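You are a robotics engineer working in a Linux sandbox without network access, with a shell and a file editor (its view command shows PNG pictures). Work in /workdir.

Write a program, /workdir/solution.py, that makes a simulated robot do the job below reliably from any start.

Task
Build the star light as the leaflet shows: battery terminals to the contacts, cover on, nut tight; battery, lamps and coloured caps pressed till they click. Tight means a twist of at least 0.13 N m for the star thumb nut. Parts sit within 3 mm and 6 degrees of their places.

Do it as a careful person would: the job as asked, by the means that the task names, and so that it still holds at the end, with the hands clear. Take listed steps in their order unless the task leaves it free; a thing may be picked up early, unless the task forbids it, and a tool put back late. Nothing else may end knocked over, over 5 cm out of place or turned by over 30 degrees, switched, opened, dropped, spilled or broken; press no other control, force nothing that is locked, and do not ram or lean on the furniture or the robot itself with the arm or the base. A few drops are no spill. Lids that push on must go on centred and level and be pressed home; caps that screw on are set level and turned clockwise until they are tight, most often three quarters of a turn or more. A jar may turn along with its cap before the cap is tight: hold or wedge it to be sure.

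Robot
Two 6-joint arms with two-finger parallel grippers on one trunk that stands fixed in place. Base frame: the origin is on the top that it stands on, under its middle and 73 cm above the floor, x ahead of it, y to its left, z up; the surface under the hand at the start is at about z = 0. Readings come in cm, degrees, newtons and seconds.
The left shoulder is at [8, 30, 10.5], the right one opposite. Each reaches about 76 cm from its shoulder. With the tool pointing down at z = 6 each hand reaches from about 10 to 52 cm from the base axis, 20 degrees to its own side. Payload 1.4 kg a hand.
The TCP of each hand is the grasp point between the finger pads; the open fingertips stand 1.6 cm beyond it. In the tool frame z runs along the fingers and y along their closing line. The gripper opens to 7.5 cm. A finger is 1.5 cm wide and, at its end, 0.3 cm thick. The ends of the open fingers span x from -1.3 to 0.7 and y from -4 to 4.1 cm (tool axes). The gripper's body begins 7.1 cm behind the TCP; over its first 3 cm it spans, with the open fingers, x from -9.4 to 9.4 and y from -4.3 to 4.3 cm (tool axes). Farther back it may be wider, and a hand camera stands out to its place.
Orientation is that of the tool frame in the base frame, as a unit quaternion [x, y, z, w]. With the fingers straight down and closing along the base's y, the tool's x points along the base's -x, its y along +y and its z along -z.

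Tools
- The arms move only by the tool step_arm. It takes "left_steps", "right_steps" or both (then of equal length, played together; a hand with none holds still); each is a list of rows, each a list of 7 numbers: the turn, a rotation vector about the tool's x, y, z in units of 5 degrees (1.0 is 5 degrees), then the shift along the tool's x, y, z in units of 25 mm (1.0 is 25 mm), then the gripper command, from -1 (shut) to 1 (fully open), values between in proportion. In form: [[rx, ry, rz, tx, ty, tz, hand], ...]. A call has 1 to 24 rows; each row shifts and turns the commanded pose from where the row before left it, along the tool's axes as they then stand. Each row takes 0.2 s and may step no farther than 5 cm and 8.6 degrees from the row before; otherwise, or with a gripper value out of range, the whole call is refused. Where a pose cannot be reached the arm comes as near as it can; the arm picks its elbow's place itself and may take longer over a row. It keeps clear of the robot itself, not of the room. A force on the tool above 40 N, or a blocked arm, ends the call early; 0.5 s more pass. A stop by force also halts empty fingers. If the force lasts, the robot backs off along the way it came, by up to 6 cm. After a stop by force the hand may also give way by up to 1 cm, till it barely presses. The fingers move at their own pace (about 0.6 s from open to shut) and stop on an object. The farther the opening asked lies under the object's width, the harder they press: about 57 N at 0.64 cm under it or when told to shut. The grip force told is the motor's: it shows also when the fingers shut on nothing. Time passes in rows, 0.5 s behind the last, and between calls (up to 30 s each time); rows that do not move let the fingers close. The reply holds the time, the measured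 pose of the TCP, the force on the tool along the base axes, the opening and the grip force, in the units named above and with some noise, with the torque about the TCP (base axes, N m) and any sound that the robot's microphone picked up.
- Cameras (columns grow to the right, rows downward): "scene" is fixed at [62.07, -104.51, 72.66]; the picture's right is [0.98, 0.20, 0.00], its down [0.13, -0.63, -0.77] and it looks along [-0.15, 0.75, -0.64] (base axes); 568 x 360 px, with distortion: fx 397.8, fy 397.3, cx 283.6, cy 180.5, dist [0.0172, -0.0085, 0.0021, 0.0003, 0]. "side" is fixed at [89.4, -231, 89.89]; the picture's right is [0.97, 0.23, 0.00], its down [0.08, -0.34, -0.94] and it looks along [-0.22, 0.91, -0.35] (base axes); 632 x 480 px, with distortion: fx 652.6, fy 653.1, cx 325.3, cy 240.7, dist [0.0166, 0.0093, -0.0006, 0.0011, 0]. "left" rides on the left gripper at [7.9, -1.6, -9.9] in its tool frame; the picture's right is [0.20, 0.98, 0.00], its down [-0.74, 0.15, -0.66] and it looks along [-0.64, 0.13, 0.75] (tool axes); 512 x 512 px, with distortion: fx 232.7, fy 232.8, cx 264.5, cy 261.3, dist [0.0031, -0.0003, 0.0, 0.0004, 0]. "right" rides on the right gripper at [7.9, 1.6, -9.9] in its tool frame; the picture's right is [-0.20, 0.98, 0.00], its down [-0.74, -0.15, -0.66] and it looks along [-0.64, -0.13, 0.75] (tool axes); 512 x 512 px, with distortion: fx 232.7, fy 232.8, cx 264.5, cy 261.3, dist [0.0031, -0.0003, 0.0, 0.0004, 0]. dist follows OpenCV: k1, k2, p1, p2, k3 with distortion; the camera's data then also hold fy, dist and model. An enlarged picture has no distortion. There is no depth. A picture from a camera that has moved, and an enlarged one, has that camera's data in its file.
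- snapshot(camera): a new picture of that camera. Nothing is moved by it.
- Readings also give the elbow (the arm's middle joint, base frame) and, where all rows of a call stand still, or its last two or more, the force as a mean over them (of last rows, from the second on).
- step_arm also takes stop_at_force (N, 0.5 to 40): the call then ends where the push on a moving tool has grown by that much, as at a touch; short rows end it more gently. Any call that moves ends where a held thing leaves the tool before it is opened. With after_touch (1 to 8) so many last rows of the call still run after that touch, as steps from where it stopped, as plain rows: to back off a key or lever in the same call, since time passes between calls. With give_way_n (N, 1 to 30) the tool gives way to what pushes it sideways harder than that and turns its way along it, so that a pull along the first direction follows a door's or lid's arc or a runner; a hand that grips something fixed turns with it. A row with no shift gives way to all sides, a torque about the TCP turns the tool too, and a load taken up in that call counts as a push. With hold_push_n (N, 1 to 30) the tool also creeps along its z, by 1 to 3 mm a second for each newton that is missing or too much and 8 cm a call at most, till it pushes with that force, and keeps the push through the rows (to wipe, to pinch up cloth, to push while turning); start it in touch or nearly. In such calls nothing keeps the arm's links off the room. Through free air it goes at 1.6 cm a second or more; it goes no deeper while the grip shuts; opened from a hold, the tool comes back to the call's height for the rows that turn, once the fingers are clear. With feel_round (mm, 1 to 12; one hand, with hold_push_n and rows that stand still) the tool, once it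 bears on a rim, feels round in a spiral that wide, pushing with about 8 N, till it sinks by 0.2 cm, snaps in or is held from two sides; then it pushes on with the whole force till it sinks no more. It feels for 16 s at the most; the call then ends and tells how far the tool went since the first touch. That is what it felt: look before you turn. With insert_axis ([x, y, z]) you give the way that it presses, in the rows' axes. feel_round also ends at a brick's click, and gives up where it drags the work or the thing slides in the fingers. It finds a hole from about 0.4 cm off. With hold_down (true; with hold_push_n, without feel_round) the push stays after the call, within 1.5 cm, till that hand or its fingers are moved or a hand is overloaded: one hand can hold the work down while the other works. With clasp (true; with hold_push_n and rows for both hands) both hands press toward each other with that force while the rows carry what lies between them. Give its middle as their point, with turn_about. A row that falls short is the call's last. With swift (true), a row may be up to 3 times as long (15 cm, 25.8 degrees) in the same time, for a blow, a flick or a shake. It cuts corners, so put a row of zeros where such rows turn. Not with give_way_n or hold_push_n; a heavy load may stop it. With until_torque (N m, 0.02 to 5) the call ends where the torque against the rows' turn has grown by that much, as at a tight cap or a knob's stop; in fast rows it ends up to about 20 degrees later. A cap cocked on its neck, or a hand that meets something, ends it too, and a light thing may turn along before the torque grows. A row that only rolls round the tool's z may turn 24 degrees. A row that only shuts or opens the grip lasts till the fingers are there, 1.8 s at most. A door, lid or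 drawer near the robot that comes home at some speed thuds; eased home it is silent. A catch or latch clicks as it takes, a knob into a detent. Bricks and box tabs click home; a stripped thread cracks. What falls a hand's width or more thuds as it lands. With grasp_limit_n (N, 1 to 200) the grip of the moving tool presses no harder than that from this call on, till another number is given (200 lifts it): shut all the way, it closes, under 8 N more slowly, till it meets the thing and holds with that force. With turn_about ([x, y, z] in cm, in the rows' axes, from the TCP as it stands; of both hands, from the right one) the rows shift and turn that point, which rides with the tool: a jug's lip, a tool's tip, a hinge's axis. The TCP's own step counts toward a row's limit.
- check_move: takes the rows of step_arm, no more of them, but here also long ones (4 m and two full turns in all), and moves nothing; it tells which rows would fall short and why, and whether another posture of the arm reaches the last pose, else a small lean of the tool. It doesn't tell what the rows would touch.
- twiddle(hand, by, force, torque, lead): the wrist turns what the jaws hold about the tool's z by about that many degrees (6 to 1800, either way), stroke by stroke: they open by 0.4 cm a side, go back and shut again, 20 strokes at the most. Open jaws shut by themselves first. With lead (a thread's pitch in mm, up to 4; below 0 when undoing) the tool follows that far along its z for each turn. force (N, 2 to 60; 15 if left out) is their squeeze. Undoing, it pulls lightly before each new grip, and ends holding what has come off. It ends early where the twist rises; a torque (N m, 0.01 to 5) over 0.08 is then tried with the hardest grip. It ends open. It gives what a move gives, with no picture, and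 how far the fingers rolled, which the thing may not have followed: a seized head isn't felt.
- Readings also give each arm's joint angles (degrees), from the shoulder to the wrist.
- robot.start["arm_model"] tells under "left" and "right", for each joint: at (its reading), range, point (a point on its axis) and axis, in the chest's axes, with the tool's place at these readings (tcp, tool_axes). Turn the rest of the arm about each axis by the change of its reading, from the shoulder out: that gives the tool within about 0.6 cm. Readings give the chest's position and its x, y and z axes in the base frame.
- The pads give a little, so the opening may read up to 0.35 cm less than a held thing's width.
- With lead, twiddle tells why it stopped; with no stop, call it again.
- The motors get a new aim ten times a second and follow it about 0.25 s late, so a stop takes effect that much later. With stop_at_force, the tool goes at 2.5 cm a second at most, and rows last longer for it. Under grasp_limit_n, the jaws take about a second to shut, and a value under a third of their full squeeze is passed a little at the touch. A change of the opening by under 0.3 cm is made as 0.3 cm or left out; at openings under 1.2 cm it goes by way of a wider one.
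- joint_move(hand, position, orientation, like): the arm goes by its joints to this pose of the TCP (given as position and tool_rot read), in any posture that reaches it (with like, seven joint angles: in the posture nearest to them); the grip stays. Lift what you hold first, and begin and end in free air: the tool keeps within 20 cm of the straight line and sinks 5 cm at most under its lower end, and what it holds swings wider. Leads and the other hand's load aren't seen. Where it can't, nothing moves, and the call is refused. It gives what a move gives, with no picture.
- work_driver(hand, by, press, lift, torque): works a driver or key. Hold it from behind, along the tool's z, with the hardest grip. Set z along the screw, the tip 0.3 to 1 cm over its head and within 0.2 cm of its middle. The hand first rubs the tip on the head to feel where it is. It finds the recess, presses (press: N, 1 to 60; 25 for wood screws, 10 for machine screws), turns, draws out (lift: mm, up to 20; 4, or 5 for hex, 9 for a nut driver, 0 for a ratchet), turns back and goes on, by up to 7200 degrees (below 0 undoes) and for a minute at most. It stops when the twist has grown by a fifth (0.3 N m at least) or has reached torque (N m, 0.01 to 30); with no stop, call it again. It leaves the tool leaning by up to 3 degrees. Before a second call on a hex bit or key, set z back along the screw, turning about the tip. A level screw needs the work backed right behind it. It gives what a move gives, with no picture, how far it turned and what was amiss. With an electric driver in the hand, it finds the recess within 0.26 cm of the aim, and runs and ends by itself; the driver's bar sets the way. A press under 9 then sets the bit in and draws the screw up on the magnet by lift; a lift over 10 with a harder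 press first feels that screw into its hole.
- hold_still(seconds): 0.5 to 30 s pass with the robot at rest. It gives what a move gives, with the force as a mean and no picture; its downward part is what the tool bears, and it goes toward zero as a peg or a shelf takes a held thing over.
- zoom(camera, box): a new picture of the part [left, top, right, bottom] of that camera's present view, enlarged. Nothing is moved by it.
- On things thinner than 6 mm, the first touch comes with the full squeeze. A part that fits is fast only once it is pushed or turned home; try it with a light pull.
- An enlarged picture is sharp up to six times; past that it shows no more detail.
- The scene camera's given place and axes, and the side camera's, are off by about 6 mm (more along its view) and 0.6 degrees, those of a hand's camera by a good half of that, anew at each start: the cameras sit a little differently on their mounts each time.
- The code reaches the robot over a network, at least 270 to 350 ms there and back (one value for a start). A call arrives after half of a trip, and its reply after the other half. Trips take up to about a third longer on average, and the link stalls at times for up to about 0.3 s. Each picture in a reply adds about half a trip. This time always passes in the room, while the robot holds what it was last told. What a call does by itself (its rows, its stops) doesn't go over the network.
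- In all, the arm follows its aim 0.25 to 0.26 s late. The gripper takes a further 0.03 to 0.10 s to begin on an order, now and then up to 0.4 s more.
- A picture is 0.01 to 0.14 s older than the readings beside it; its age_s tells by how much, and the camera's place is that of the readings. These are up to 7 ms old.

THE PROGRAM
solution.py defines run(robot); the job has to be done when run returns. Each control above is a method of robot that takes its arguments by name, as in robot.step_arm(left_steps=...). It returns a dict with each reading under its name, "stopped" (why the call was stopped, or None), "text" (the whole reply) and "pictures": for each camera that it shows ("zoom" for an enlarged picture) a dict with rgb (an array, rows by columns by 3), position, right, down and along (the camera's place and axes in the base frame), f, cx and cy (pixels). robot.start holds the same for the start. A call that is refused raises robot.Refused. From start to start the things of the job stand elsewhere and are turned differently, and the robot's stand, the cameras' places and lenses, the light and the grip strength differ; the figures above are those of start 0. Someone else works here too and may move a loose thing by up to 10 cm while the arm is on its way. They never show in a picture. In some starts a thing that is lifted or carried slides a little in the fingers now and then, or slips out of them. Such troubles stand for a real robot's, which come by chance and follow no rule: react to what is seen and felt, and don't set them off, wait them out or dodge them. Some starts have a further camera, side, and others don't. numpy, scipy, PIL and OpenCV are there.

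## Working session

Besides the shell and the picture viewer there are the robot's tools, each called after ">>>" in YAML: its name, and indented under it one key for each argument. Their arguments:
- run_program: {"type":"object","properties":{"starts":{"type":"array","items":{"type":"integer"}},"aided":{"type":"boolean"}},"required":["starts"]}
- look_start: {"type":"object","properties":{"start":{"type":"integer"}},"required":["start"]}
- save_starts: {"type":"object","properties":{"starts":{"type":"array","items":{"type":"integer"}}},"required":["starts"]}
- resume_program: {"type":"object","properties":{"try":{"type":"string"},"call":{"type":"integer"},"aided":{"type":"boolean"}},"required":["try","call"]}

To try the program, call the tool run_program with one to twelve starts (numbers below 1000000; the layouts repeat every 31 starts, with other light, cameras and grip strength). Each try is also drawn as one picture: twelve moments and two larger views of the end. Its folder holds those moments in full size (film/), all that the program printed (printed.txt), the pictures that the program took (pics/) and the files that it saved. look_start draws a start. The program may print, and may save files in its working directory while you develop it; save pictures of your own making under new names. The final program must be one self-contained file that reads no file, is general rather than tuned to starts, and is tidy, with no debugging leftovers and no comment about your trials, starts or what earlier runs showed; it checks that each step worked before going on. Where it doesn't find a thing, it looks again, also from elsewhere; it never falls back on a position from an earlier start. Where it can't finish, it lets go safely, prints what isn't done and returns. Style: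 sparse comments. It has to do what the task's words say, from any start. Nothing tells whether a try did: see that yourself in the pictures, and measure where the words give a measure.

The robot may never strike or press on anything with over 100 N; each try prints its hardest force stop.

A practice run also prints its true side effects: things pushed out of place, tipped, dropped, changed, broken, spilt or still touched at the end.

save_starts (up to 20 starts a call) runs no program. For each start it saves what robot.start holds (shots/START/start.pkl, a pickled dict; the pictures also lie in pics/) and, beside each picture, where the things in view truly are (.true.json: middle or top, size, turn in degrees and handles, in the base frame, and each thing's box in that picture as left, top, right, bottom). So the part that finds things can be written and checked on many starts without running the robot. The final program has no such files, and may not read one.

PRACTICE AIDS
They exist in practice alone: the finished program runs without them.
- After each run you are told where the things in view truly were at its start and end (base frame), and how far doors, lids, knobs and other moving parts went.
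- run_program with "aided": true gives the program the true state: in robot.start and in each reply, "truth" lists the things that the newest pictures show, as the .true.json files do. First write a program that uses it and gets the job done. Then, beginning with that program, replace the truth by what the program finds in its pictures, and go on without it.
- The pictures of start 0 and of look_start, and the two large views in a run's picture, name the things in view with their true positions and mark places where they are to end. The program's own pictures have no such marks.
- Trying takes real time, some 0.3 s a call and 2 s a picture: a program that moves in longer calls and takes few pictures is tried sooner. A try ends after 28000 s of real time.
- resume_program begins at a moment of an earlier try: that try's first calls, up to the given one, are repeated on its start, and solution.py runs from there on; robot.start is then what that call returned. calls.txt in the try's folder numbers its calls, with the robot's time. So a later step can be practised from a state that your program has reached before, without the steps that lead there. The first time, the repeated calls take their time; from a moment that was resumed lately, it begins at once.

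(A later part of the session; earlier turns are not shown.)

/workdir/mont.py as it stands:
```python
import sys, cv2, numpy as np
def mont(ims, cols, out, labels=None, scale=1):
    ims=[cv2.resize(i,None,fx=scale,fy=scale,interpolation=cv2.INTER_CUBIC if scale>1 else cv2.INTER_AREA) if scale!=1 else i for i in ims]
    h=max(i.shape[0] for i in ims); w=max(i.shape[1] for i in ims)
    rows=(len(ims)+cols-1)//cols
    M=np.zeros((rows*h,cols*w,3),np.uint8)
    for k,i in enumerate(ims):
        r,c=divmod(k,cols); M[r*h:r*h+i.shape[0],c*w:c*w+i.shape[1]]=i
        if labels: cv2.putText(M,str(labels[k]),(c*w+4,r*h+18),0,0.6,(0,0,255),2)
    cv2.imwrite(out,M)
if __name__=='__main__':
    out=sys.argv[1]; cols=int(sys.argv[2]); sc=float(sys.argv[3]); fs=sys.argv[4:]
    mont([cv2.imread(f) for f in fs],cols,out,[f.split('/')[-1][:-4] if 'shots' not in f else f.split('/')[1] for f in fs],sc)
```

>>> run_program:
  starts: [838,839,840,843,844,847,848,849,852,853,855,858]

```text
start 838: the program ran to its end; ended at 1391 s after 774 calls; force stops 0; side effects: none; picture: runs/073_start838/film.png
truly, at the start (base frame, cm): star battery cover middle [25.5, 4.0, 2.1], turned 128.0 degrees; block battery middle [15.8, -4.7, 1.8], turned -141.0 degrees; star thumb nut middle [18.0, -13.3, 1.6], turned 26.0 degrees; push-in lamp middle [20.5, -1.1, 1.7], turned -64.0 degrees; red lamp cap middle [50.7, -41.9, 2.8], turned -103.0 degrees; push-in lamp middle [35.2, -0.6, 1.7], turned -36.0 degrees; green lamp cap middle [52.9, -34.4, 2.8], turned 146.0 degrees; push-in lamp middle [20.0, -6.5, 1.7], turned -16.0 degrees; yellow lamp cap middle [59.0, -29.5, 2.8], turned -13.0 degrees; push-in lamp middle [32.8, 18.8, 0.8], turned 74.0 degrees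; blue lamp cap middle [55.6, -47.4, 2.8], turned -100.0 degrees; push-in lamp middle [26.7, 10.2, 1.7], turned -99.0 degrees; pink lamp cap middle [68.9, -36.5, 2.8], turned 176.0 degrees; kraft party bag middle [45.8, 23.3, 6.5]; star light case middle [43.6, -17.2, 3.3], turned -45.0 degrees; star light kit board middle [43.3, -17.5, 1.1], turned -45.0 degrees
truly, at the end (base frame, cm): star battery cover middle [42.5, -18.2, 3.6], turned -45.0 degrees; block battery middle [42.0, -17.6, 3.4], turned -44.0 degrees; star thumb nut middle [44.6, -20.2, 5.5], turned 117.0 degrees; push-in lamp middle [38.6, -10.4, 4.2], turned -77.0 degrees; red lamp cap middle [48.8, -12.0, 4.8], turned 35.0 degrees; push-in lamp middle [33.9, -19.7, 4.2], turned -60.0 degrees; green lamp cap middle [50.4, -22.3, 4.8], turned 175.0 degrees; push-in lamp middle [50.4, -22.3, 4.2], turned -168.0 degrees; yellow lamp cap middle [41.2, -27.0, 4.8], turned 165.0 degrees; push-in lamp middle [41.2, -27.0, 4.2], turned 147.0 degrees; blue lamp cap middle [33.9, -19.7, 4.8], turned 164.0 degrees; push-in lamp middle [48.8, -12.0, 4.2], turned 120.0 degrees; pink lamp cap middle [38.6, -10.4, 4.8], turned 128.0 degrees; star light case middle [43.7, -17.2, 3.3], turned -45.0 degrees; star light kit board middle [43.4, -17.4, 1.1], turned -45.0 degrees; favour box middle [10.5, 58.2, 3.3], turned 50.0 degrees
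truly, parts that move: car drawer slides from 0 (shut) to 375 (open) mm: 0 at the start, 0 to 0 on the way, 0 at the end
Setback: the lamp was not gripped.
The star light is built.

start 839: the program ran to its end; ended at 1481 s after 802 calls; force stops 0; side effects: none; picture: runs/073_start839/film.png
truly, at the start (base frame, cm): star battery cover middle [18.6, 3.2, 2.1], turned -34.0 degrees; block battery middle [26.7, -5.3, 1.8], turned -32.0 degrees; star thumb nut middle [32.0, -2.5, 1.6], turned 29.0 degrees; push-in lamp middle [24.0, 9.8, 1.7], turned -137.0 degrees; red lamp cap middle [68.1, -49.6, 1.9], turned -13.0 degrees; push-in lamp middle [14.5, -6.5, 1.7], turned -98.0 degrees; green lamp cap middle [73.9, -33.6, 2.8], turned -52.0 degrees; push-in lamp middle [31.3, 5.3, 1.7], turned -7.0 degrees; yellow lamp cap middle [65.8, -29.6, 2.8], turned -68.0 degrees; push-in lamp middle [29.3, 15.5, 1.7], turned -147.0 degrees; blue lamp cap middle [54.8, -49.4, 2.8], turned 169.0 degrees; push-in lamp middle [37.9, 14.3, 0.8], turned -130.0 degrees; pink lamp cap middle [66.8, -21.9, 2.8], turned -133.0 degrees; kraft party bag middle [46.3, 19.4, 5.9]; star light case middle [43.6, -17.2, 3.3], turned -45.0 degrees; star light kit board middle [43.3, -17.5, 1.1], turned -45.0 degrees
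truly, at the end (base frame, cm): star battery cover middle [42.4, -18.3, 3.6], turned -45.0 degrees; block battery middle [41.9, -17.6, 3.4], turned -46.0 degrees; star thumb nut middle [44.5, -20.2, 5.5], turned -163.0 degrees; push-in lamp middle [38.5, -10.4, 4.2], turned 160.0 degrees; red lamp cap middle [48.7, -12.0, 4.8], turned -35.0 degrees; push-in lamp middle [33.8, -19.6, 4.2], turned 126.0 degrees; green lamp cap middle [50.3, -22.2, 4.8], turned 159.0 degrees; push-in lamp middle [48.7, -12.0, 4.2], turned -22.0 degrees; yellow lamp cap middle [41.1, -26.9, 4.8], turned 177.0 degrees; push-in lamp middle [41.1, -26.9, 4.2], turned -36.0 degrees; blue lamp cap middle [33.8, -19.6, 4.8], turned -178.0 degrees; push-in lamp middle [50.3, -22.2, 4.2], turned 90.0 degrees; pink lamp cap middle [38.5, -10.4, 4.8], turned 48.0 degrees; star light case middle [43.6, -17.2, 3.3], turned -45.0 degrees; star light kit board middle [43.4, -17.4, 1.1], turned -45.0 degrees; favour box middle [10.5, 58.3, 3.3], turned 50.0 degrees
Setback: the blue cap has moved.
The star light is built.

start 840: the program ran to its end; ended at 1702 s after 879 calls; force stops 0; side effects: none; picture: runs/073_start840/film.png
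truly, at the start (base frame, cm): star battery cover middle [21.3, 1.6, 2.1], turned -69.0 degrees; block battery middle [24.5, 10.4, 1.8], turned 139.0 degrees; star thumb nut middle [21.2, -13.9, 1.6], turned -93.0 degrees; push-in lamp middle [12.5, -0.8, 1.7], turned -85.0 degrees; red lamp cap middle [63.5, -45.1, 2.8], turned -173.0 degrees; push-in lamp middle [33.5, -2.5, 1.7], turned 18.0 degrees; green lamp cap middle [49.0, -42.7, 2.8], turned 99.0 degrees; push-in lamp middle [33.2, 18.4, 0.8], turned -96.0 degrees; yellow lamp cap middle [66.0, -38.3, 2.8], turned 27.0 degrees; push-in lamp middle [27.0, -8.6, 1.7], turned -111.0 degrees; blue lamp cap middle [56.3, -34.2, 2.8], turned 118.0 degrees; push-in lamp middle [19.5, -5.5, 1.7], turned -97.0 degrees; pink lamp cap middle [71.1, -34.0, 2.8], turned 29.0 degrees; kraft party bag middle [45.4, 23.2, 5.9]; star light case middle [43.6, -17.2, 3.3], turned -45.0 degrees; star light kit board middle [43.3, -17.5, 1.1], turned -45.0 degrees
truly, at the end (base frame, cm): star battery cover middle [42.6, -18.2, 3.6], turned -45.0 degrees; block battery middle [41.9, -17.6, 3.4], turned -45.0 degrees; star thumb nut middle [44.6, -20.2, 5.5], turned -87.0 degrees; push-in lamp middle [41.2, -27.0, 4.2], turned -78.0 degrees; red lamp cap middle [48.8, -12.0, 4.8], turned 34.0 degrees; push-in lamp middle [33.9, -19.7, 4.2], turned 134.0 degrees; green lamp cap middle [50.4, -22.2, 4.8], turned 125.0 degrees; push-in lamp middle [38.6, -10.4, 4.2], turned -73.0 degrees; yellow lamp cap middle [41.2, -27.0, 4.8], turned 141.0 degrees; push-in lamp middle [48.8, -12.0, 4.2], turned -81.0 degrees; blue lamp cap middle [33.9, -19.7, 4.8], turned 33.0 degrees; push-in lamp middle [50.4, -22.2, 4.2], turned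 -88.0 degrees; pink lamp cap middle [38.6, -10.4, 4.8], turned 39.0 degrees; star light case middle [43.6, -17.2, 3.3], turned -45.0 degrees; star light kit board middle [43.4, -17.5, 1.1], turned -45.0 degrees; favour jar lid middle [57.6, 8.1, 8.1], turned 135.0 degrees
The star light is built.

start 843: the program ran to its end; ended at 3597 s after 1618 calls; force stops 0; side effects: none; picture: runs/073_start843/film.png
truly, at the start (base frame, cm): star battery cover middle [24.1, 7.0, 2.1], turned 116.0 degrees; block battery middle [13.3, -12.0, 1.4], turned 151.0 degrees; star thumb nut middle [25.0, -3.0, 1.6], turned 138.0 degrees; push-in lamp middle [12.6, -4.5, 1.7], turned -59.0 degrees; red lamp cap middle [63.3, -57.8, 1.9], turned 15.0 degrees; push-in lamp middle [25.0, 17.4, 0.8], turned -35.0 degrees; green lamp cap middle [71.2, -31.6, 2.8], turned -125.0 degrees; push-in lamp middle [20.7, -14.1, 1.7], turned -81.0 degrees; yellow lamp cap middle [65.6, -39.8, 2.8], turned 65.0 degrees; push-in lamp middle [31.3, 3.7, 1.7], turned -32.0 degrees; blue lamp cap middle [47.2, -41.3, 2.8], turned 32.0 degrees; push-in lamp middle [41.4, 11.5, 0.8], turned -175.0 degrees; pink lamp cap middle [61.3, -31.2, 2.8], turned -70.0 degrees; kraft party bag middle [45.4, 22.5, 6.0]; star light case middle [43.6, -17.2, 3.3], turned -45.0 degrees; star light kit board middle [43.3, -17.5, 1.1], turned -45.0 degrees
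truly, at the end (base frame, cm): star battery cover middle [38.3, -25.1, 3.6], turned -21.0 degrees; block battery middle [37.5, -24.8, 3.4], turned -21.0 degrees; star thumb nut middle [40.9, -26.1, 5.5], turned -45.0 degrees; push-in lamp middle [31.0, -30.0, 4.2], turned 162.0 degrees; red lamp cap middle [41.4, -16.9, 4.8], turned -106.0 degrees; push-in lamp middle [31.4, -19.7, 4.2], turned -64.0 degrees; green lamp cap middle [47.1, -25.5, 4.8], turned -174.0 degrees; push-in lamp middle [40.6, -33.6, 4.2], turned 63.0 degrees; yellow lamp cap middle [40.6, -33.6, 4.8], turned 163.0 degrees; push-in lamp middle [41.4, -16.9, 4.2], turned -41.0 degrees; blue lamp cap middle [31.0, -30.0, 4.8], turned 39.0 degrees; push-in lamp middle [43.7, 16.0, 0.8], turned 23.0 degrees; pink lamp cap middle [31.4, -19.7, 4.8], turned 58.0 degrees; star light case middle [38.8, -23.7, 3.3], turned -21.0 degrees; star light kit board middle [43.4, -17.4, 1.1], turned -45.0 degrees; favour box middle [10.5, 58.2, 3.3], turned 50.0 degrees
Setback: the lamp has moved.
Setback: the lamp was not gripped.
Setback: the lamp was not found.
Setback: the lamp was not found.
Setback: the lamp was not found.
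Setback: the lamp was not found.
Setback: the lamp was not found.
Setback: the lamp was not found.
Setback: the lamp was not found.
Setback: the lamp has moved.
Setback: the lamp was not found.
Setback: no grip on the lamp.
Setback: the lamp was not found.
Setback: the lamp was not found.
Setback: the lamp has moved.
Setback: the star was not seen.
Setback: stopped on the way: stopped in row 6 (right hand): the held thing left the tool; the commanded pose is now the measured one.
Setback: the star was not seen.
The star light is built.

start 844: the program ran to its end; ended at 1517 s after 839 calls; force stops 0; side effects: none; picture: runs/073_start844/film.png
truly, at the start (base frame, cm): star battery cover middle [20.0, 7.6, 2.0], turned -64.0 degrees; block battery middle [22.5, -4.2, 1.8], turned 49.0 degrees; star thumb nut middle [17.4, -12.6, 1.6], turned 95.0 degrees; push-in lamp middle [7.4, 0.8, 0.8], turned -49.0 degrees; red lamp cap middle [63.1, -45.4, 2.8], turned 158.0 degrees; push-in lamp middle [12.2, -8.4, 1.7], turned 126.0 degrees; green lamp cap middle [55.3, -33.3, 2.8], turned 83.0 degrees; push-in lamp middle [17.1, -3.8, 1.7], turned 59.0 degrees; yellow lamp cap middle [63.4, -32.8, 2.8], turned 121.0 degrees; push-in lamp middle [21.8, -10.5, 1.7], turned 30.0 degrees; blue lamp cap middle [70.9, -34.8, 2.8], turned 175.0 degrees; push-in lamp middle [26.1, 9.0, 1.7], turned -45.0 degrees; pink lamp cap middle [53.1, -43.2, 2.8], turned 29.0 degrees; kraft party bag middle [44.8, 21.2, 5.9]; star light case middle [43.6, -17.2, 3.3], turned -45.0 degrees; star light kit board middle [43.3, -17.5, 1.1], turned -45.0 degrees
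truly, at the end (base frame, cm): star battery cover middle [42.5, -18.1, 3.6], turned -45.0 degrees; block battery middle [42.0, -17.5, 3.4], turned -44.0 degrees; star thumb nut middle [44.6, -20.1, 5.5], turned 104.0 degrees; push-in lamp middle [41.4, -26.8, 4.2], turned 160.0 degrees; red lamp cap middle [48.8, -11.8, 4.8], turned 139.0 degrees; push-in lamp middle [33.9, -19.6, 4.2], turned 105.0 degrees; green lamp cap middle [50.5, -22.0, 4.8], turned 171.0 degrees; push-in lamp middle [48.8, -11.8, 4.2], turned -9.0 degrees; yellow lamp cap middle [41.4, -26.8, 4.8], turned -173.0 degrees; push-in lamp middle [38.5, -10.3, 4.2], turned 159.0 degrees; blue lamp cap middle [33.9, -19.6, 4.8], turned 72.0 degrees; push-in lamp middle [50.5, -22.0, 4.2], turned -167.0 degrees; pink lamp cap middle [38.5, -10.3, 4.8], turned 136.0 degrees; star light case middle [43.7, -17.0, 3.3], turned -44.0 degrees; star light kit board middle [43.4, -17.5, 1.1], turned -45.0 degrees; favour box middle [10.5, 58.1, 3.3], turned 50.0 degrees
truly, parts that move: car drawer slides from 0 (shut) to 375 (open) mm: 0 at the start, 0 to 0 on the way, 0 at the end
The star light is built.

start 847: the program ran to its end; ended at 1450 s after 791 calls; force stops 0; side effects: none; picture: runs/073_start847/film.png
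truly, at the start (base frame, cm): star battery cover middle [26.4, 1.6, 2.1], turned -45.0 degrees; block battery middle [15.3, 2.3, 1.8], turned -38.0 degrees; star thumb nut middle [20.6, -0.1, 1.6], turned -41.0 degrees; push-in lamp middle [29.9, 6.6, 1.7], turned -13.0 degrees; red lamp cap middle [69.3, -35.6, 2.8], turned -90.0 degrees; push-in lamp middle [21.3, 11.8, 0.8], turned 159.0 degrees; green lamp cap middle [61.2, -29.9, 2.8], turned -109.0 degrees; push-in lamp middle [20.3, -18.3, 1.0], turned -164.0 degrees; yellow lamp cap middle [62.0, -40.7, 2.8], turned -50.0 degrees; push-in lamp middle [14.5, -4.6, 1.7], turned -113.0 degrees; blue lamp cap middle [53.1, -35.3, 2.8], turned -78.0 degrees; push-in lamp middle [18.9, -13.0, 1.7], turned 34.0 degrees; pink lamp cap middle [56.9, -43.5, 2.8], turned -60.0 degrees; kraft party bag middle [45.5, 23.0, 6.6]; star light case middle [43.6, -17.2, 3.3], turned -45.0 degrees; star light kit board middle [43.3, -17.5, 1.1], turned -45.0 degrees
truly, at the end (base frame, cm): star battery cover middle [42.5, -18.2, 3.6], turned -45.0 degrees; block battery middle [42.0, -17.6, 3.4], turned -45.0 degrees; star thumb nut middle [44.6, -20.2, 5.5], turned 105.0 degrees; push-in lamp middle [38.6, -10.4, 4.2], turned 167.0 degrees; red lamp cap middle [48.8, -12.0, 4.8], turned -174.0 degrees; push-in lamp middle [48.8, -12.0, 4.2], turned 3.0 degrees; green lamp cap middle [50.4, -22.3, 4.8], turned -167.0 degrees; push-in lamp middle [41.2, -27.0, 4.2], turned -51.0 degrees; yellow lamp cap middle [41.2, -27.0, 4.8], turned 175.0 degrees; push-in lamp middle [50.4, -22.3, 4.2], turned -138.0 degrees; blue lamp cap middle [33.9, -19.6, 4.8], turned 162.0 degrees; push-in lamp middle [33.9, -19.6, 4.2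], turned 165.0 degrees; pink lamp cap middle [38.6, -10.4, 4.8], turned 67.0 degrees; star light case middle [43.7, -17.2, 3.3], turned -45.0 degrees; star light kit board middle [43.4, -17.5, 1.1], turned -45.0 degrees; favour box middle [10.5, 58.1, 3.3], turned 50.0 degrees
Setback: the battery slipped out.
The star light is built.

start 848: the simulator could not run this start; take another

start 849: the program ran to its end; ended at 1675 s after 907 calls; force stops 0; side effects: none; picture: runs/073_start849/film.png
truly, at the start (base frame, cm): star battery cover middle [15.2, 0.8, 2.1], turned 72.0 degrees; block battery middle [22.2, -7.4, 1.8], turned -49.0 degrees; star thumb nut middle [19.7, -13.1, 1.6], turned -80.0 degrees; push-in lamp middle [33.2, 16.7, 0.8], turned 45.0 degrees; red lamp cap middle [48.0, -41.5, 2.8], turned 78.0 degrees; push-in lamp middle [23.1, 7.3, 1.7], turned -137.0 degrees; green lamp cap middle [63.1, -29.6, 2.8], turned 39.0 degrees; push-in lamp middle [29.6, 5.8, 1.7], turned -11.0 degrees; yellow lamp cap middle [67.4, -39.5, 2.8], turned -153.0 degrees; push-in lamp middle [16.7, -7.6, 1.7], turned -111.0 degrees; blue lamp cap middle [56.1, -34.0, 2.8], turned 170.0 degrees; push-in lamp middle [23.6, -2.9, 1.7], turned -22.0 degrees; pink lamp cap middle [71.2, -31.6, 2.8], turned 1.0 degrees; kraft party bag middle [45.3, 22.3, 5.9]; star light case middle [43.6, -17.2, 3.3], turned -45.0 degrees; star light kit board middle [43.3, -17.5, 1.1], turned -45.0 degrees
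truly, at the end (base frame, cm): star battery cover middle [42.5, -18.1, 3.6], turned -44.0 degrees; block battery middle [41.9, -17.6, 3.4], turned -45.0 degrees; star thumb nut middle [44.6, -20.2, 5.5], turned 15.0 degrees; push-in lamp middle [41.2, -26.9, 4.2], turned -26.0 degrees; red lamp cap middle [48.8, -12.0, 4.8], turned 131.0 degrees; push-in lamp middle [33.9, -19.6, 4.2], turned 131.0 degrees; green lamp cap middle [50.4, -22.2, 4.8], turned 164.0 degrees; push-in lamp middle [38.6, -10.4, 4.2], turned 170.0 degrees; yellow lamp cap middle [41.2, -26.9, 4.8], turned -168.0 degrees; push-in lamp middle [48.8, -12.0, 4.2], turned 176.0 degrees; blue lamp cap middle [33.9, -19.6, 4.8], turned -163.0 degrees; push-in lamp middle [50.4, -22.2, 4.2], turned -81.0 degrees; pink lamp cap middle [38.6, -10.4, 4.8], turned 48.0 degrees; star light case middle [43.7, -17.1, 3.3], turned -45.0 degrees; star light kit board middle [43.4, -17.4, 1.1], turned -45.0 degrees; favour jar lid middle [57.6, 8.1, 8.1], turned 135.0 degrees
Setback: the cover slipped out.
Setback: the nut slipped out.
Setback: stopped on the way: stopped in row 6 (right hand): the held thing left the tool; the commanded pose is now the measured one.
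The star light is built.

start 852: the program ran to its end; ended at 1483 s after 820 calls; force stops 0; side effects: none; picture: runs/073_start852/film.png
truly, at the start (base frame, cm): star battery cover middle [25.4, 7.3, 2.1], turned -5.0 degrees; block battery middle [13.3, -5.1, 1.8], turned -104.0 degrees; star thumb nut middle [32.0, -1.1, 1.6], turned -69.0 degrees; push-in lamp middle [21.1, -5.7, 1.7], turned -14.0 degrees; red lamp cap middle [54.1, -48.9, 2.8], turned -59.0 degrees; push-in lamp middle [32.5, 14.5, 1.7], turned -54.0 degrees; green lamp cap middle [61.0, -19.6, 3.2], turned -45.0 degrees; push-in lamp middle [19.0, -9.3, 1.7], turned -117.0 degrees; yellow lamp cap middle [71.6, -35.0, 2.8], turned -92.0 degrees; push-in lamp middle [44.2, 11.2, 0.8], turned -132.0 degrees; blue lamp cap middle [53.9, -35.9, 2.8], turned 145.0 degrees; push-in lamp middle [35.6, 1.1, 1.7], turned -25.0 degrees; pink lamp cap middle [65.0, -36.6, 2.8], turned 47.0 degrees; star light case middle [43.6, -17.2, 3.3], turned -45.0 degrees; star light kit board middle [43.3, -17.5, 1.1], turned -45.0 degrees; kraft party bag middle [46.3, 19.4, 5.9]
truly, at the end (base frame, cm): star battery cover middle [42.4, -18.2, 3.6], turned -44.0 degrees; block battery middle [41.9, -17.6, 3.4], turned -44.0 degrees; star thumb nut middle [44.5, -20.2, 5.5], turned 48.0 degrees; push-in lamp middle [48.8, -12.0, 4.2], turned 6.0 degrees; red lamp cap middle [48.8, -12.0, 4.8], turned 31.0 degrees; push-in lamp middle [38.5, -10.5, 4.2], turned -175.0 degrees; green lamp cap middle [50.4, -22.2, 4.8], turned -91.0 degrees; push-in lamp middle [50.4, -22.2, 4.2], turned -179.0 degrees; yellow lamp cap middle [41.2, -27.0, 4.8], turned 177.0 degrees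; push-in lamp middle [41.2, -27.0, 4.2], turned -145.0 degrees; blue lamp cap middle [33.9, -19.7, 4.8], turned 33.0 degrees; push-in lamp middle [33.9, -19.7, 4.2], turned -89.0 degrees; pink lamp cap middle [38.5, -10.5, 4.8], turned 130.0 degrees; star light case middle [43.6, -17.2, 3.3], turned -45.0 degrees; star light kit board middle [43.4, -17.5, 1.1], turned -45.0 degrees; favour box middle [10.5, 58.1, 3.3], turned 50.0 degrees
The star light is built.

start 853: the program ran to its end; ended at 1588 s after 849 calls; force stops 0; side effects: none; picture: runs/073_start853/film.png
truly, at the start (base frame, cm): star battery cover middle [16.6, -14.4, 1.9], turned 43.0 degrees; block battery middle [22.1, -5.2, 1.8], turned 168.0 degrees; star thumb nut middle [18.1, 3.0, 1.6], turned -168.0 degrees; push-in lamp middle [11.4, -7.2, 1.7], turned -8.0 degrees; red lamp cap middle [70.4, -48.5, 1.9], turned 4.0 degrees; push-in lamp middle [41.3, 12.7, 0.8], turned -153.0 degrees; green lamp cap middle [61.0, -19.6, 3.2], turned -45.0 degrees; push-in lamp middle [26.4, 11.5, 1.7], turned 32.0 degrees; yellow lamp cap middle [60.8, -32.1, 2.8], turned 155.0 degrees; push-in lamp middle [24.5, 5.0, 1.7], turned 21.0 degrees; blue lamp cap middle [72.2, -27.5, 2.8], turned -157.0 degrees; push-in lamp middle [21.4, 8.0, 1.7], turned -129.0 degrees; pink lamp cap middle [54.5, -49.3, 2.8], turned -179.0 degrees; star light case middle [43.6, -17.2, 3.3], turned -45.0 degrees; star light kit board middle [43.3, -17.5, 1.1], turned -45.0 degrees; kraft party bag middle [46.3, 19.4, 5.9]
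truly, at the end (base frame, cm): star battery cover middle [42.6, -18.1, 3.6], turned -45.0 degrees; block battery middle [42.0, -17.6, 3.4], turned -45.0 degrees; star thumb nut middle [44.6, -20.2, 5.5], turned -45.0 degrees; push-in lamp middle [50.5, -22.1, 4.2], turned -82.0 degrees; red lamp cap middle [48.8, -11.9, 4.8], turned -114.0 degrees; push-in lamp middle [41.3, -26.9, 4.2], turned 122.0 degrees; green lamp cap middle [50.5, -22.1, 4.8], turned -9.0 degrees; push-in lamp middle [38.6, -10.4, 4.2], turned 163.0 degrees; yellow lamp cap middle [41.3, -26.9, 4.8], turned -172.0 degrees; push-in lamp middle [48.8, -11.9, 4.2], turned -69.0 degrees; blue lamp cap middle [33.9, -19.6, 4.8], turned -159.0 degrees; push-in lamp middle [33.9, -19.6, 4.2], turned 81.0 degrees; pink lamp cap middle [38.6, -10.4, 4.8], turned 56.0 degrees; star light case middle [43.7, -17.1, 3.3], turned -45.0 degrees; star light kit board middle [43.4, -17.4, 1.1], turned -45.0 degrees; favour box middle [10.5, 58.1, 3.3], turned 50.0 degrees
Setback: the lamp was not gripped.
The star light is built.

start 855: the program ran to its end; ended at 1707 s after 914 calls; force stops 0; side effects: none; picture: runs/073_start855/film.png
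truly, at the start (base frame, cm): star battery cover middle [31.5, 18.5, 1.8], turned 105.0 degrees; block battery middle [21.3, -0.9, 1.8], turned -138.0 degrees; star thumb nut middle [14.8, -8.6, 1.6], turned -99.0 degrees; push-in lamp middle [34.6, 11.4, 1.7], turned 114.0 degrees; red lamp cap middle [55.1, -41.2, 2.8], turned -123.0 degrees; push-in lamp middle [29.9, 4.9, 1.7], turned -126.0 degrees; green lamp cap middle [61.0, -19.6, 3.2], turned -45.0 degrees; push-in lamp middle [35.2, 1.7, 1.7], turned 87.0 degrees; yellow lamp cap middle [67.0, -41.6, 2.8], turned -50.0 degrees; push-in lamp middle [22.0, -14.2, 1.7], turned 180.0 degrees; blue lamp cap middle [65.5, -54.5, 1.9], turned 29.0 degrees; push-in lamp middle [31.2, -0.4, 1.7], turned -66.0 degrees; pink lamp cap middle [69.2, -23.3, 2.8], turned 179.0 degrees; kraft party bag middle [45.2, 22.1, 6.9]; star light case middle [43.6, -17.2, 3.3], turned -45.0 degrees; star light kit board middle [43.3, -17.5, 1.1], turned -45.0 degrees
truly, at the end (base frame, cm): star battery cover middle [42.6, -18.1, 3.6], turned -45.0 degrees; block battery middle [42.1, -17.5, 3.4], turned -43.0 degrees; star thumb nut middle [44.8, -20.1, 5.5], turned 44.0 degrees; push-in lamp middle [34.1, -19.6, 4.2], turned 101.0 degrees; red lamp cap middle [48.9, -11.8, 4.8], turned 30.0 degrees; push-in lamp middle [48.9, -11.8, 4.2], turned -24.0 degrees; green lamp cap middle [50.7, -22.0, 4.8], turned -82.0 degrees; push-in lamp middle [41.5, -26.8, 4.2], turned -84.0 degrees; yellow lamp cap middle [41.5, -26.8, 4.8], turned 167.0 degrees; push-in lamp middle [38.7, -10.3, 4.2], turned -68.0 degrees; blue lamp cap middle [34.1, -19.6, 4.8], turned 0.0 degrees; push-in lamp middle [50.7, -22.0, 4.2], turned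 -79.0 degrees; pink lamp cap middle [38.7, -10.3, 4.8], turned 70.0 degrees; star light case middle [43.8, -17.0, 3.3], turned -44.0 degrees; star light kit board middle [43.4, -17.4, 1.1], turned -45.0 degrees; favour box middle [10.5, 58.1, 3.3], turned 50.0 degrees
Setback: stopped on the way: stopped in row 3 (right hand): the held thing left the tool; the commanded pose is now the measured one.
Setback: the cover has moved.
The star light is built.

start 858: the program ran to its end; ended at 1588 s after 839 calls; force stops 1, the hardest at 40 N; side effects: none; picture: runs/073_start858/film.png
truly, at the start (base frame, cm): star battery cover middle [22.9, -7.8, 2.1], turned -172.0 degrees; block battery middle [13.8, -12.3, 1.4], turned 121.0 degrees; star thumb nut middle [15.1, -0.5, 1.6], turned -75.0 degrees; push-in lamp middle [35.3, 16.0, 0.8], turned -16.0 degrees; red lamp cap middle [57.2, -39.3, 2.8], turned -11.0 degrees; push-in lamp middle [28.8, 0.2, 1.7], turned -39.0 degrees; green lamp cap middle [68.9, -28.1, 2.8], turned -134.0 degrees; push-in lamp middle [24.2, 5.2, 1.7], turned -107.0 degrees; yellow lamp cap middle [78.8, -42.0, 1.9], turned 69.0 degrees; push-in lamp middle [24.9, 9.4, 1.7], turned -59.0 degrees; blue lamp cap middle [60.4, -28.6, 2.8], turned 66.0 degrees; push-in lamp middle [19.8, 6.5, 1.7], turned -34.0 degrees; pink lamp cap middle [51.4, -46.3, 2.8], turned 8.0 degrees; kraft party bag middle [45.7, 23.2, 6.5]; star light case middle [43.6, -17.2, 3.3], turned -45.0 degrees; star light kit board middle [43.3, -17.5, 1.1], turned -45.0 degrees
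truly, at the end (base frame, cm): star battery cover middle [42.6, -18.2, 3.6], turned -44.0 degrees; block battery middle [42.0, -17.6, 3.4], turned -45.0 degrees; star thumb nut middle [44.6, -20.1, 5.5], turned -47.0 degrees; push-in lamp middle [33.9, -19.6, 4.2], turned -38.0 degrees; red lamp cap middle [48.8, -11.9, 4.8], turned 111.0 degrees; push-in lamp middle [38.5, -10.4, 4.2], turned 147.0 degrees; green lamp cap middle [50.5, -22.1, 4.8], turned -169.0 degrees; push-in lamp middle [50.5, -22.1, 4.2], turned -110.0 degrees; yellow lamp cap middle [41.3, -26.9, 4.8], turned -56.0 degrees; push-in lamp middle [48.8, -11.9, 4.2], turned 133.0 degrees; blue lamp cap middle [33.9, -19.6, 4.8], turned 20.0 degrees; push-in lamp middle [41.3, -26.9, 4.2], turned -62.0 degrees; pink lamp cap middle [38.5, -10.4, 4.8], turned 51.0 degrees; star light case middle [43.7, -17.1, 3.3], turned -44.0 degrees; star light kit board middle [43.4, -17.4, 1.1], turned -45.0 degrees; favour jar lid middle [57.6, 8.1, 8.1], turned 135.0 degrees
Setback: the yellow cap slipped out.
The star light is built.
```

```bash
cd /workdir; ls runs/073_start843 runs/073_start843/film; ls runs/073_start843/pics | wc -l; head -c 1500 runs/073_start843/calls.txt
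```

```text
runs/073_start843:
calls.txt
film
film.png
pics
printed.txt
solution.py

runs/073_start843/film:
00_0s.png
01_48s.png
02_192s.png
03_301s.png
04_485s.png
05_934s.png
06_1150s.png
07_1581s.png
08_1950s.png
09_2404s.png
10_3292s.png
11_3597s.png
840
1 4.8 s step_arm
2 7.5 s step_arm
3 11.2 s step_arm
4 14.2 s step_arm
5 14.6 s snapshot
6 20.0 s step_arm
7 21.3 s hold_still
8 21.7 s snapshot
9 28.0 s step_arm
10 29.7 s step_arm
11 31.2 s hold_still
12 31.7 s snapshot
13 35.9 s step_arm
14 37.3 s hold_still
15 37.7 s snapshot
16 42.2 s step_arm
17 43.7 s hold_still
18 44.1 s snapshot
19 47.0 s step_arm
20 48.4 s hold_still
21 48.8 s snapshot
22 51.0 s step_arm
23 52.4 s hold_still
24 52.9 s snapshot
25 56.3 s step_arm
26 57.7 s hold_still
27 58.1 s snapshot
28 60.0 s zoom
29 83.3 s zoom
30 96.3 s zoom
31 99.3 s zoom
32 102.9 s zoom
33 115.4 s zoom
34 117.7 s zoom
35 119.8 s zoom
36 122.1 s zoom
37 126.4 s step_arm
38 127.9 s hold_still
39 128.3 s snapshot
40 130.2 s zoom
41 134.0 s zoom
42 138.2 s zoom
43 140.7 s zoom
44 146.2 s zoom
45 166.6 s step_arm
46 168.0 s hold_still
47 168.5 s snapshot
48 172.2 s zoom
49 178.2 s step_arm
50 179.5 s step_arm
51 180.7 s step_arm
52 181.8 s step_arm
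53 183.6 s step_arm
54 185.3 s step_arm
55 191.9 s step_arm
56 193.9 s step_arm
57 195.2 s step_arm
58 196.5 s step_arm
59 198.2 s step_arm
60 202.0 s step_arm
61 203.5 s hold_still
62 203.8 s snapshot
63 205.8 s zoom
64 212.0 s step_arm
65 213.4 s step_arm
66 214.6 s step_arm
67 215.7 s step_arm
68 217.7 s step_arm
69 219.3 s step_arm
70 223.0 s step_arm
71 224.3 s step_arm
72 225.7 s hold_still
73 226.2 s zoom
74 226.8 s snapshot
75 227.4 s zoom
76 228.7 s step_arm
77 229.9 s step_arm
78 230.9 s step_arm
79 232.3 s hold_still
80 233.5 s
```

View /workdir/runs/073_start843/film.png

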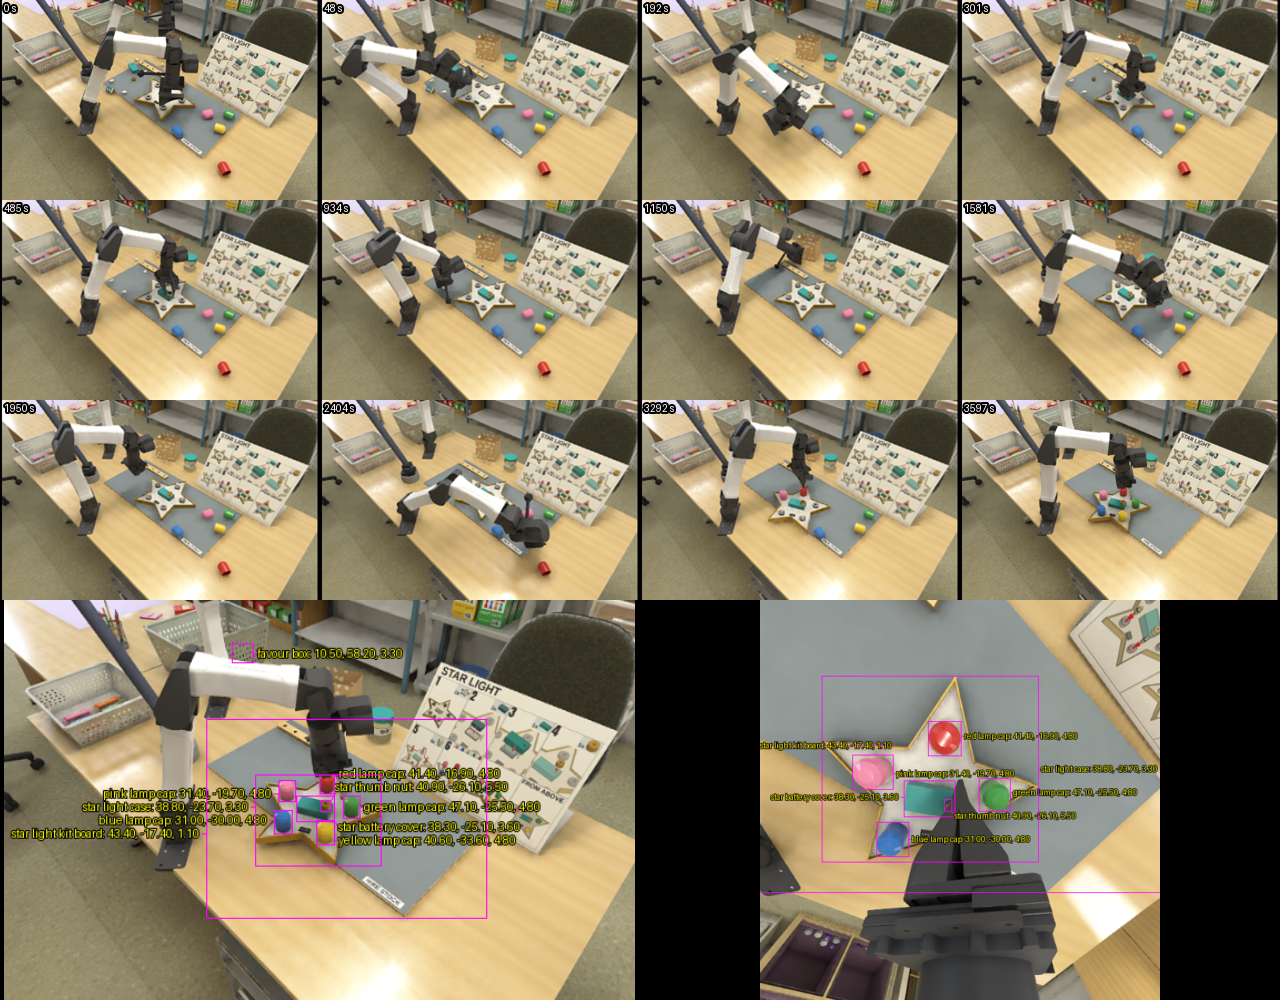

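```bash
cd /workdir && awk '$2>1040 && $2<1300' runs/073_start843/calls.txt | grep -v "hold_still" | awk '{printf "%s:%s:%s ", $1,$2,substr($4,1,4)}'; echo; ls runs/073_start843/pics | grep png | awk -F_ '$1>560 && $1<720' | tr '\n' ' '; cat src/g_bench.py src/d_space.py
```

```text
496:1042.7:step 497:1044.2:step 498:1045.4:step 499:1046.5:step 500:1047.6:step 501:1048.7:step 502:1049.8:step 503:1050.9:step 504:1052.8:step 505:1054.5:step 506:1060.4:step 507:1061.7:step 509:1063.6:zoom 510:1064.2:snap 511:1064.8:zoom 512:1066.2:step 513:1067.3:step 515:1069.9:step 516:1071.9:step 517:1073.3:step 518:1075.5:step 519:1076.7:step 520:1078.4:step 521:1082.2:step 523:1084.1:snap 524:1084.6:zoom 525:1086.6:step 526:1087.9:step 527:1089.1:step 528:1090.3:step 529:1091.9:step 530:1094.1:step 531:1096.3:step 532:1098.3:step 533:1100.5:step 534:1102.0:step 535:1103.3:step 536:1105.3:step 537:1109.7:step 539:1111.4:snap 540:1112.1:zoom 541:1116.7:step 542:1118.5:step 543:1120.8:step 545:1122.6:snap 546:1124.1:zoom 547:1129.6:step 549:1131.5:snap 550:1132.2:zoom 551:1133.8:zoom 552:1139.2:step 553:1140.9:step 554:1142.0:step 555:1143.2:step 556:1144.3:step 557:1146.4:step 558:1147.7:step 559:1149.9:step 560:1152.0:step 561:1153.7:step 562:1155.4:step 563:1158.6:step 565:1160.5:snap 566:1163.6:step 568:1165.4:snap 569:1170.6:step 571:1172.5:snap 572:1176.2:step 574:1178.0:snap 575:1186.7:step 577:1188.6:snap 578:1191.9:step 580:1193.7:snap 581:1199.0:step 583:1200.7:snap 584:1206.8:step 586:1208.6:snap 587:1212.5:step 589:1214.3:snap 590:1220.2:step 592:1222.0:snap 593:1225.8:step 595:1227.6:snap 596:1233.4:step 598:1235.2:snap 599:1241.1:step 601:1242.8:snap 602:1249.5:zoom 603:1256.9:step 605:1258.6:snap 606:1263.4:step 608:1265.3:snap 609:1268.1:zoom 610:1271.7:step 612:1273.5:snap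 613:1278.7:step 615:1280.4:snap 616:1284.2:step 618:1286.1:snap 619:1291.7:step 621:1293.5:snap 622:1298.2:step 
572_right.png 573_zoom.png 589_right.png 590_zoom.png 595_right.png 596_zoom.png 599_right.png 600_zoom.png 601_zoom.png 616_right.png 619_right.png 622_right.png 625_right.png 628_right.png 631_right.png 634_right.png 637_right.png 641_right.png 644_right.png 647_right.png 650_right.png 653_right.png 654_zoom.png 657_right.png 660_right.png 661_zoom.png 664_right.png 668_right.png 671_right.png 674_right.png 677_right.png 680_right.png 684_right.png 687_right.png 690_right.png 693_right.png 696_right.png 700_right.png 703_right.png 706_right.png 709_right.png 712_right.png 715_right.png 718_right.png # --------------------------------------------------------- moving and looking

def wrist_turns(azimuth, tilts, sides, rolls):
    """Tool orientations as the wrist makes them: tilted outwards, sideways, and rolled."""
    tilt, side, roll = grid(tilts, sides, rolls)
    return rot(Z, azimuth) @ rot(Y, 180 - tilt) @ rot(X, side) @ rot(Z, roll)


def effort(q, other):
    return (np.abs(q - other) * (1.5, 1.5, 1, 1, 1, 0.8)).max(-1)


class Bench:
    """The working arm and what it knows of the table."""

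    def __init__(self, robot):
        self.robot, self.arm = robot, Arm(robot, "right")
        self.parts = [Part(kind) for kind in (BATTERY, COVER, NUT, *[LAMP] * 5, *CAPS.values())]
        self.star, self.star_lost, self.ground = STAR, False, np.zeros(CELLS, np.float32)
        self.sag, self.empty_spots, self.trail, self.perches = 0.0, [], [], []
        self.held = self.calibration = self.lookouts = self.stand = None

    def bodies(self, without=None):
        return [part.body for part in self.parts if part.body and part is not without and part is not self.held]

    def scenery(self, without=None):
        return [self.star, BOARD, self.stand] + self.bodies(without)

    def space(self, without=None):
        return Space(self.ground, self.bodies(without))

    def azimuth(self, point):
        return heading(point - apply(inv(self.arm.kit), self.arm.base))

    def clear(self, q, space, margin):
        """Which of these postures keep the margin, with the load, from all that stands about."""
        arm, good = self.arm, self.arm.leeway(q) > -2.5
        T, gap = arm.tool(q[good]), max(arm.opening, arm.width)
        free = (np.minimum(*space.hand_rooms(T, gap, 0, margin)) > margin) & arm.admits(q[good], gap)
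        free &= space.link_room(arm.links(q[good])) > 0
        if self.held:
            free &= space.room(apply(T @ self.held.in_hand, self.held.kind.skin), margin) > margin
        good[good] = free
        return good

    def route(self, start, goal):
        """Up, across and down, as low as is safe."""
        space, up, down = self.space(), self.arm.raised(start, 18), self.arm.raised(goal, 18)

        def across(a, b):
            return np.linspace(a, b, int(effort(a, b) / 1.5) + 2)

        for margin in (1.5, 0.6):
            first = [int(self.clear(path, space, margin).argmax()) for path in (up, down)]
            for extra in (0, 3, 6, 10, 16, 24, 36):
                a, b = up[:first[0] + extra + 1], down[:first[1] + extra + 1]
                if self.clear(middle := across(a[-1], b[-1]), space, margin).all():
                    return np.vstack([a, middle, b[::-1]])
            for via in self.perches[np.argsort(effort(self.perches, up[-1]) + effort(self.perches, down[-1]))[:40]]:
                if self.clear(middle := np.vstack([across(up[-1], via), across(via, down[-1])]), space, margin).all():
                    return np.vstack([up, middle, down[::-1]])
        return None

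    def travel(self, T):
        """Takes a free way to a pose; out of a corner it first goes back along the way it came."""
        arm, back = self.arm, np.array([self.arm.q, *self.trail[::-1]])
        for n in sorted({0, min(1, len(self.trail)), len(self.trail) // 2, len(self.trail)}):
            if (path := self.route(arm.tool(back[n]), T)) is not None:
                self.trail = []
                if stopped := arm.follow(np.vstack([back[1:n], path])):
                    raise Trouble(f"stopped on the way: {stopped}")
                self.trail = path
                return
        raise Trouble("no free way")

    def viewpoints(self, target, distances, steep=50):
        """Free postures from which the hand's camera has the target above the fingers."""
        arm = self.arm
        R = wrist_turns(self.azimuth(target), range(0, 61, 15), range(-48, 49, 16), range(-105, 106, 30))
        ray = arm.mount[:3, :3] @ unit((0, -0.35, 1))
        R = R[(R @ ray)[:, 2] < -np.sin(steep * DEG)]
        q = arm.joints(np.vstack([pose(R, target - R @ (arm.mount[:3, 3] + d * ray)) for d in distances]))
        q = q[arm.leeway(q) > 3]
        return q[self.clear(q, self.space(), 3.0)]

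    def in_sight(self, q, points):
        """For each posture and point, the pixels to a cm at which the camera sees it, or 0."""
        local = apply(inv(self.arm.tool(q) @ self.arm.mount), points)
        u, v = (local[..., k] / np.maximum(local[..., 2], 1e-3) for k in (0, 1))
        free = (np.abs(u) < 0.95) & (v > -1) & (v < -0.15) & (local[..., 2] > 5)
        return free * self.robot.start["pictures"][self.arm.side]["f"] / np.maximum(norm(local), 1)

    def park_other_arm(self):
        """Its fingers may start against something light, which a quick lift would fling away."""
        arm = Arm(self.robot, "left")
        arm.follow(arm.raised(arm.T, 4.5), 0.25)
        lifted = arm.raised(arm.T, 6.5)
        arm.follow(np.vstack([lifted, np.linspace(lifted[-1], (40, 0, 80, 70, 90, 0), 30)]))

    def first_sight_of_kit(self):
        """The kit's rough pose, from a fixed camera or else from the hand's."""
        arm, fixed = self.arm, [name for name in ("scene", "side") if name in self.robot.start["pictures"]]
        T, support = find_kit(View(self.robot.start["pictures"]["scene"]))
        if support > 0.45:
            return T
        arm.follow(arm.raised(arm.T, 11))
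        for q in ((-65, -10, 85, 75, 90, 0), (-20, -10, 70, 80, 50, 100), (15, 0, 65, 80, 50, 100)):
            arm.follow(np.linspace(arm.q, q, 30))
            for name in fixed + [arm.side]:
                T, support = find_kit(View(self.robot.snapshot(camera=name)["pictures"][name]))
                if support > 0.45:
                    return T
        raise Trouble("the star was not found")

    def lay_ground(self):
        self.ground[:], self.stand = 0, STAND.at(inv(self.arm.kit))
        for body in (self.star, BOARD, KEEP_OUT, self.stand):
            stamp(self.ground, body)

    def calibrate(self):
        arm = self.arm
        self.calibration = Calibration(arm, self.first_sight_of_kit())
        self.lay_ground()
        choices = self.perches = self.viewpoints(FLOOR * Z, (27, 34), steep=48)
        taken = []
        for _ in range(min(12, len(choices))):
            novelty = np.min([norm(choices - q) for q in taken], 0) if taken else 0
            q = choices[np.argmax(novelty - 0.6 * effort(choices, arm.q))]
            self.travel(arm.tool(q))
            taken.append(q)
            self.calibration.add(arm.snapshot())
            if len(self.calibration.sights) >= 6:
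                return self.lay_ground()
        raise Trouble("the star was not seen well enough")
# -------------------------------------------------------------- free space

CELL, CORNER, CELLS = 0.2, np.array([-70.0, -70.0]), np.array([700, 600])
# Room kept free behind the board for the leaflet and the things that stand beside it.
KEEP_OUT = Body([Solid(np.vstack([box(-5, 45, 19.5, 50, 0, 0.1), box(-5, 45, 29.5, 50, 32, 32.1)]), None, False),
                 Solid(box(-34, -17, 25, 50, 0, 14.5), None, False),
                 Solid(box(-17, -4, 25.5, 50, 0, 9.5), None, False)])
# The robot's mast and the arms' feet, in the base frame.
STAND = Body([Solid(lathe([(4.7, 0), (4.7, 3.6)]), SLATE, False),
              Solid(np.vstack([lathe([(3.3, 0), (3.3, 9)]), lathe([(2.5, 45)], (-10, 0))]), BLACK, False)]
             + [Solid(piece + (6, y, 0), BLACK, False) for y in (30, -30)
                for piece in (box(-4, 4, -10.2, 10.2, 0, 1), lathe([(5, 0), (5, 16)]))])


def stamp(heights, body):
    back = inv(body.T)
    for solid in body.solids:
        corners = (apply(body.T, solid.points)[:, :2] - CORNER) / CELL
        low, high = (np.clip(c, 0, CELLS).astype(int) for c in (corners.min(0), corners.max(0) + 2))
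        xs, ys = ((np.arange(low[k], high[k]) * CELL + CORNER[k]).astype(np.float32) for k in (0, 1))
        top, bottom = (np.full((len(xs), len(ys)), v, np.float32) for v in (np.inf, -np.inf))
        for a, b, c, d in (solid.planes @ back).astype(np.float32):
            level = -(a * xs[:, None] + b * ys + d) / (c if abs(c) > 1e-4 else 1e-4)
            top, bottom = (top, np.maximum(bottom, level)) if c < -1e-4 else (np.minimum(top, level), bottom)
        patch = heights[low[0]:high[0], low[1]:high[1]]
        patch[:] = np.where(top >= bottom, np.maximum(patch, top), patch)
    return heights


def lookup(heights, points):
    cells = np.rint((np.nan_to_num(points[..., :2]) - CORNER) / CELL).astype(int)
    return heights[np.clip(cells[..., 0], 0, CELLS[0] - 1), np.clip(cells[..., 1], 0, CELLS[1] - 1)]


def skin(points, spacing):
    """Points spread over the convex hull of some corners, the corners among them."""
    corners = np.asarray(points, float)
    cloud = [corners]
    for a, b, c in corners[ConvexHull(corners).simplices]:
        n = int(max(norm(b - a), norm(c - a), norm(c - b)) / spacing * 2) + 1
        u, v = grid(range(n + 1), range(n + 1)) / n
        cloud.append((a + u[:, None] * (b - a) + v[:, None] * (c - a))[u + v <= 1.001])
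    cloud = np.vstack(cloud)
    first = np.unique(np.rint(cloud / spacing), axis=0, return_index=True)[1]
    return np.vstack([corners, cloud[first[first >= len(corners)]]])


BLADE, ROOT = (skin(piece, spacing) for piece, spacing in zip(finger_points(1, 0), (0.45, 1.4)))
HOUSING = np.vstack([skin(piece, 1.8) for piece in (
    box(-9.5, 0.7, -4.4, 4.4, -9, -6.9), lathe([(3.4, -18), (3.4, -9)], (-4.4, 0), 8),
    apply(pose(rot(Z, 11.5) @ rot(Y, -41), (7.9, 1.6, -9.9)), box(-1.1, 1.1, -1.1, 1.1, -2.1, 0.1)),
    [*box(7, 8, 1, 2, -11, -10), *box(-2, -1, 0.5, 1.5, -16, -14)])])


def on_fingers(T, points, gap):
    """Some points of each finger, for tool poses and openings."""
    half = (np.asarray(gap) / 2)[..., None, None] * T[..., None, :3, 1]
    return np.concatenate([apply(T, points) + half, apply(T, points * (1, -1, 1)) - half], -2)


class Space:
    """A height map of all that stands on the table; the hand has to stay above it."""

    def __init__(self, ground, bodies):
        self.heights, self.layers = ground.copy(), {}
        for body in bodies:
            stamp(self.heights, body)

    def room(self, points, margin):
        """The least height of each set of points over what lies within the margin of them."""
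        size = 2 * int(round(margin / CELL)) + 1
        if size not in self.layers:
            shape = cv2.MORPH_ELLIPSE if size < 20 else cv2.MORPH_RECT
            self.layers[size] = cv2.dilate(self.heights, cv2.getStructuringElement(shape, (size, size)))
        return (points[..., 2] - lookup(self.layers[size], points)).min(-1, initial=np.inf)

    def hand_rooms(self, T, width, opening, margin):
        """The room under the gripper's body and under its fingers, as they close from `opening` over a width."""
        body = np.minimum(self.room(apply(T, HOUSING), margin + 0.8),
                          self.room(on_fingers(T, ROOT, width + opening / 2), margin + 0.6 + opening / 4))
        gaps = {0, opening}
        return body - 0.2, np.min([self.room(on_fingers(T, BLADE, width + gap), margin) for gap in gaps], 0)

    def link_room(self, joints):
        share = np.linspace(0, 1, 6)[:, None]
        forearm = joints[..., :1, :] * (1 - share) + joints[..., 1:2, :] * share
        return self.room(np.concatenate([forearm, joints[..., 2:, :]], -2), 4.4) - 4.5
```

```bash
cd /workdir && P=runs/073_start843/pics; python3 mont.py m.png 4 0.72 $P/589_right.png $P/590_zoom.png $P/595_right.png $P/596_zoom.png $P/599_right.png $P/600_zoom.png $P/601_zoom.png $P/616_right.png $P/619_right.png $P/622_right.png $P/625_right.png $P/628_right.png
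```

```text
(no output)
```

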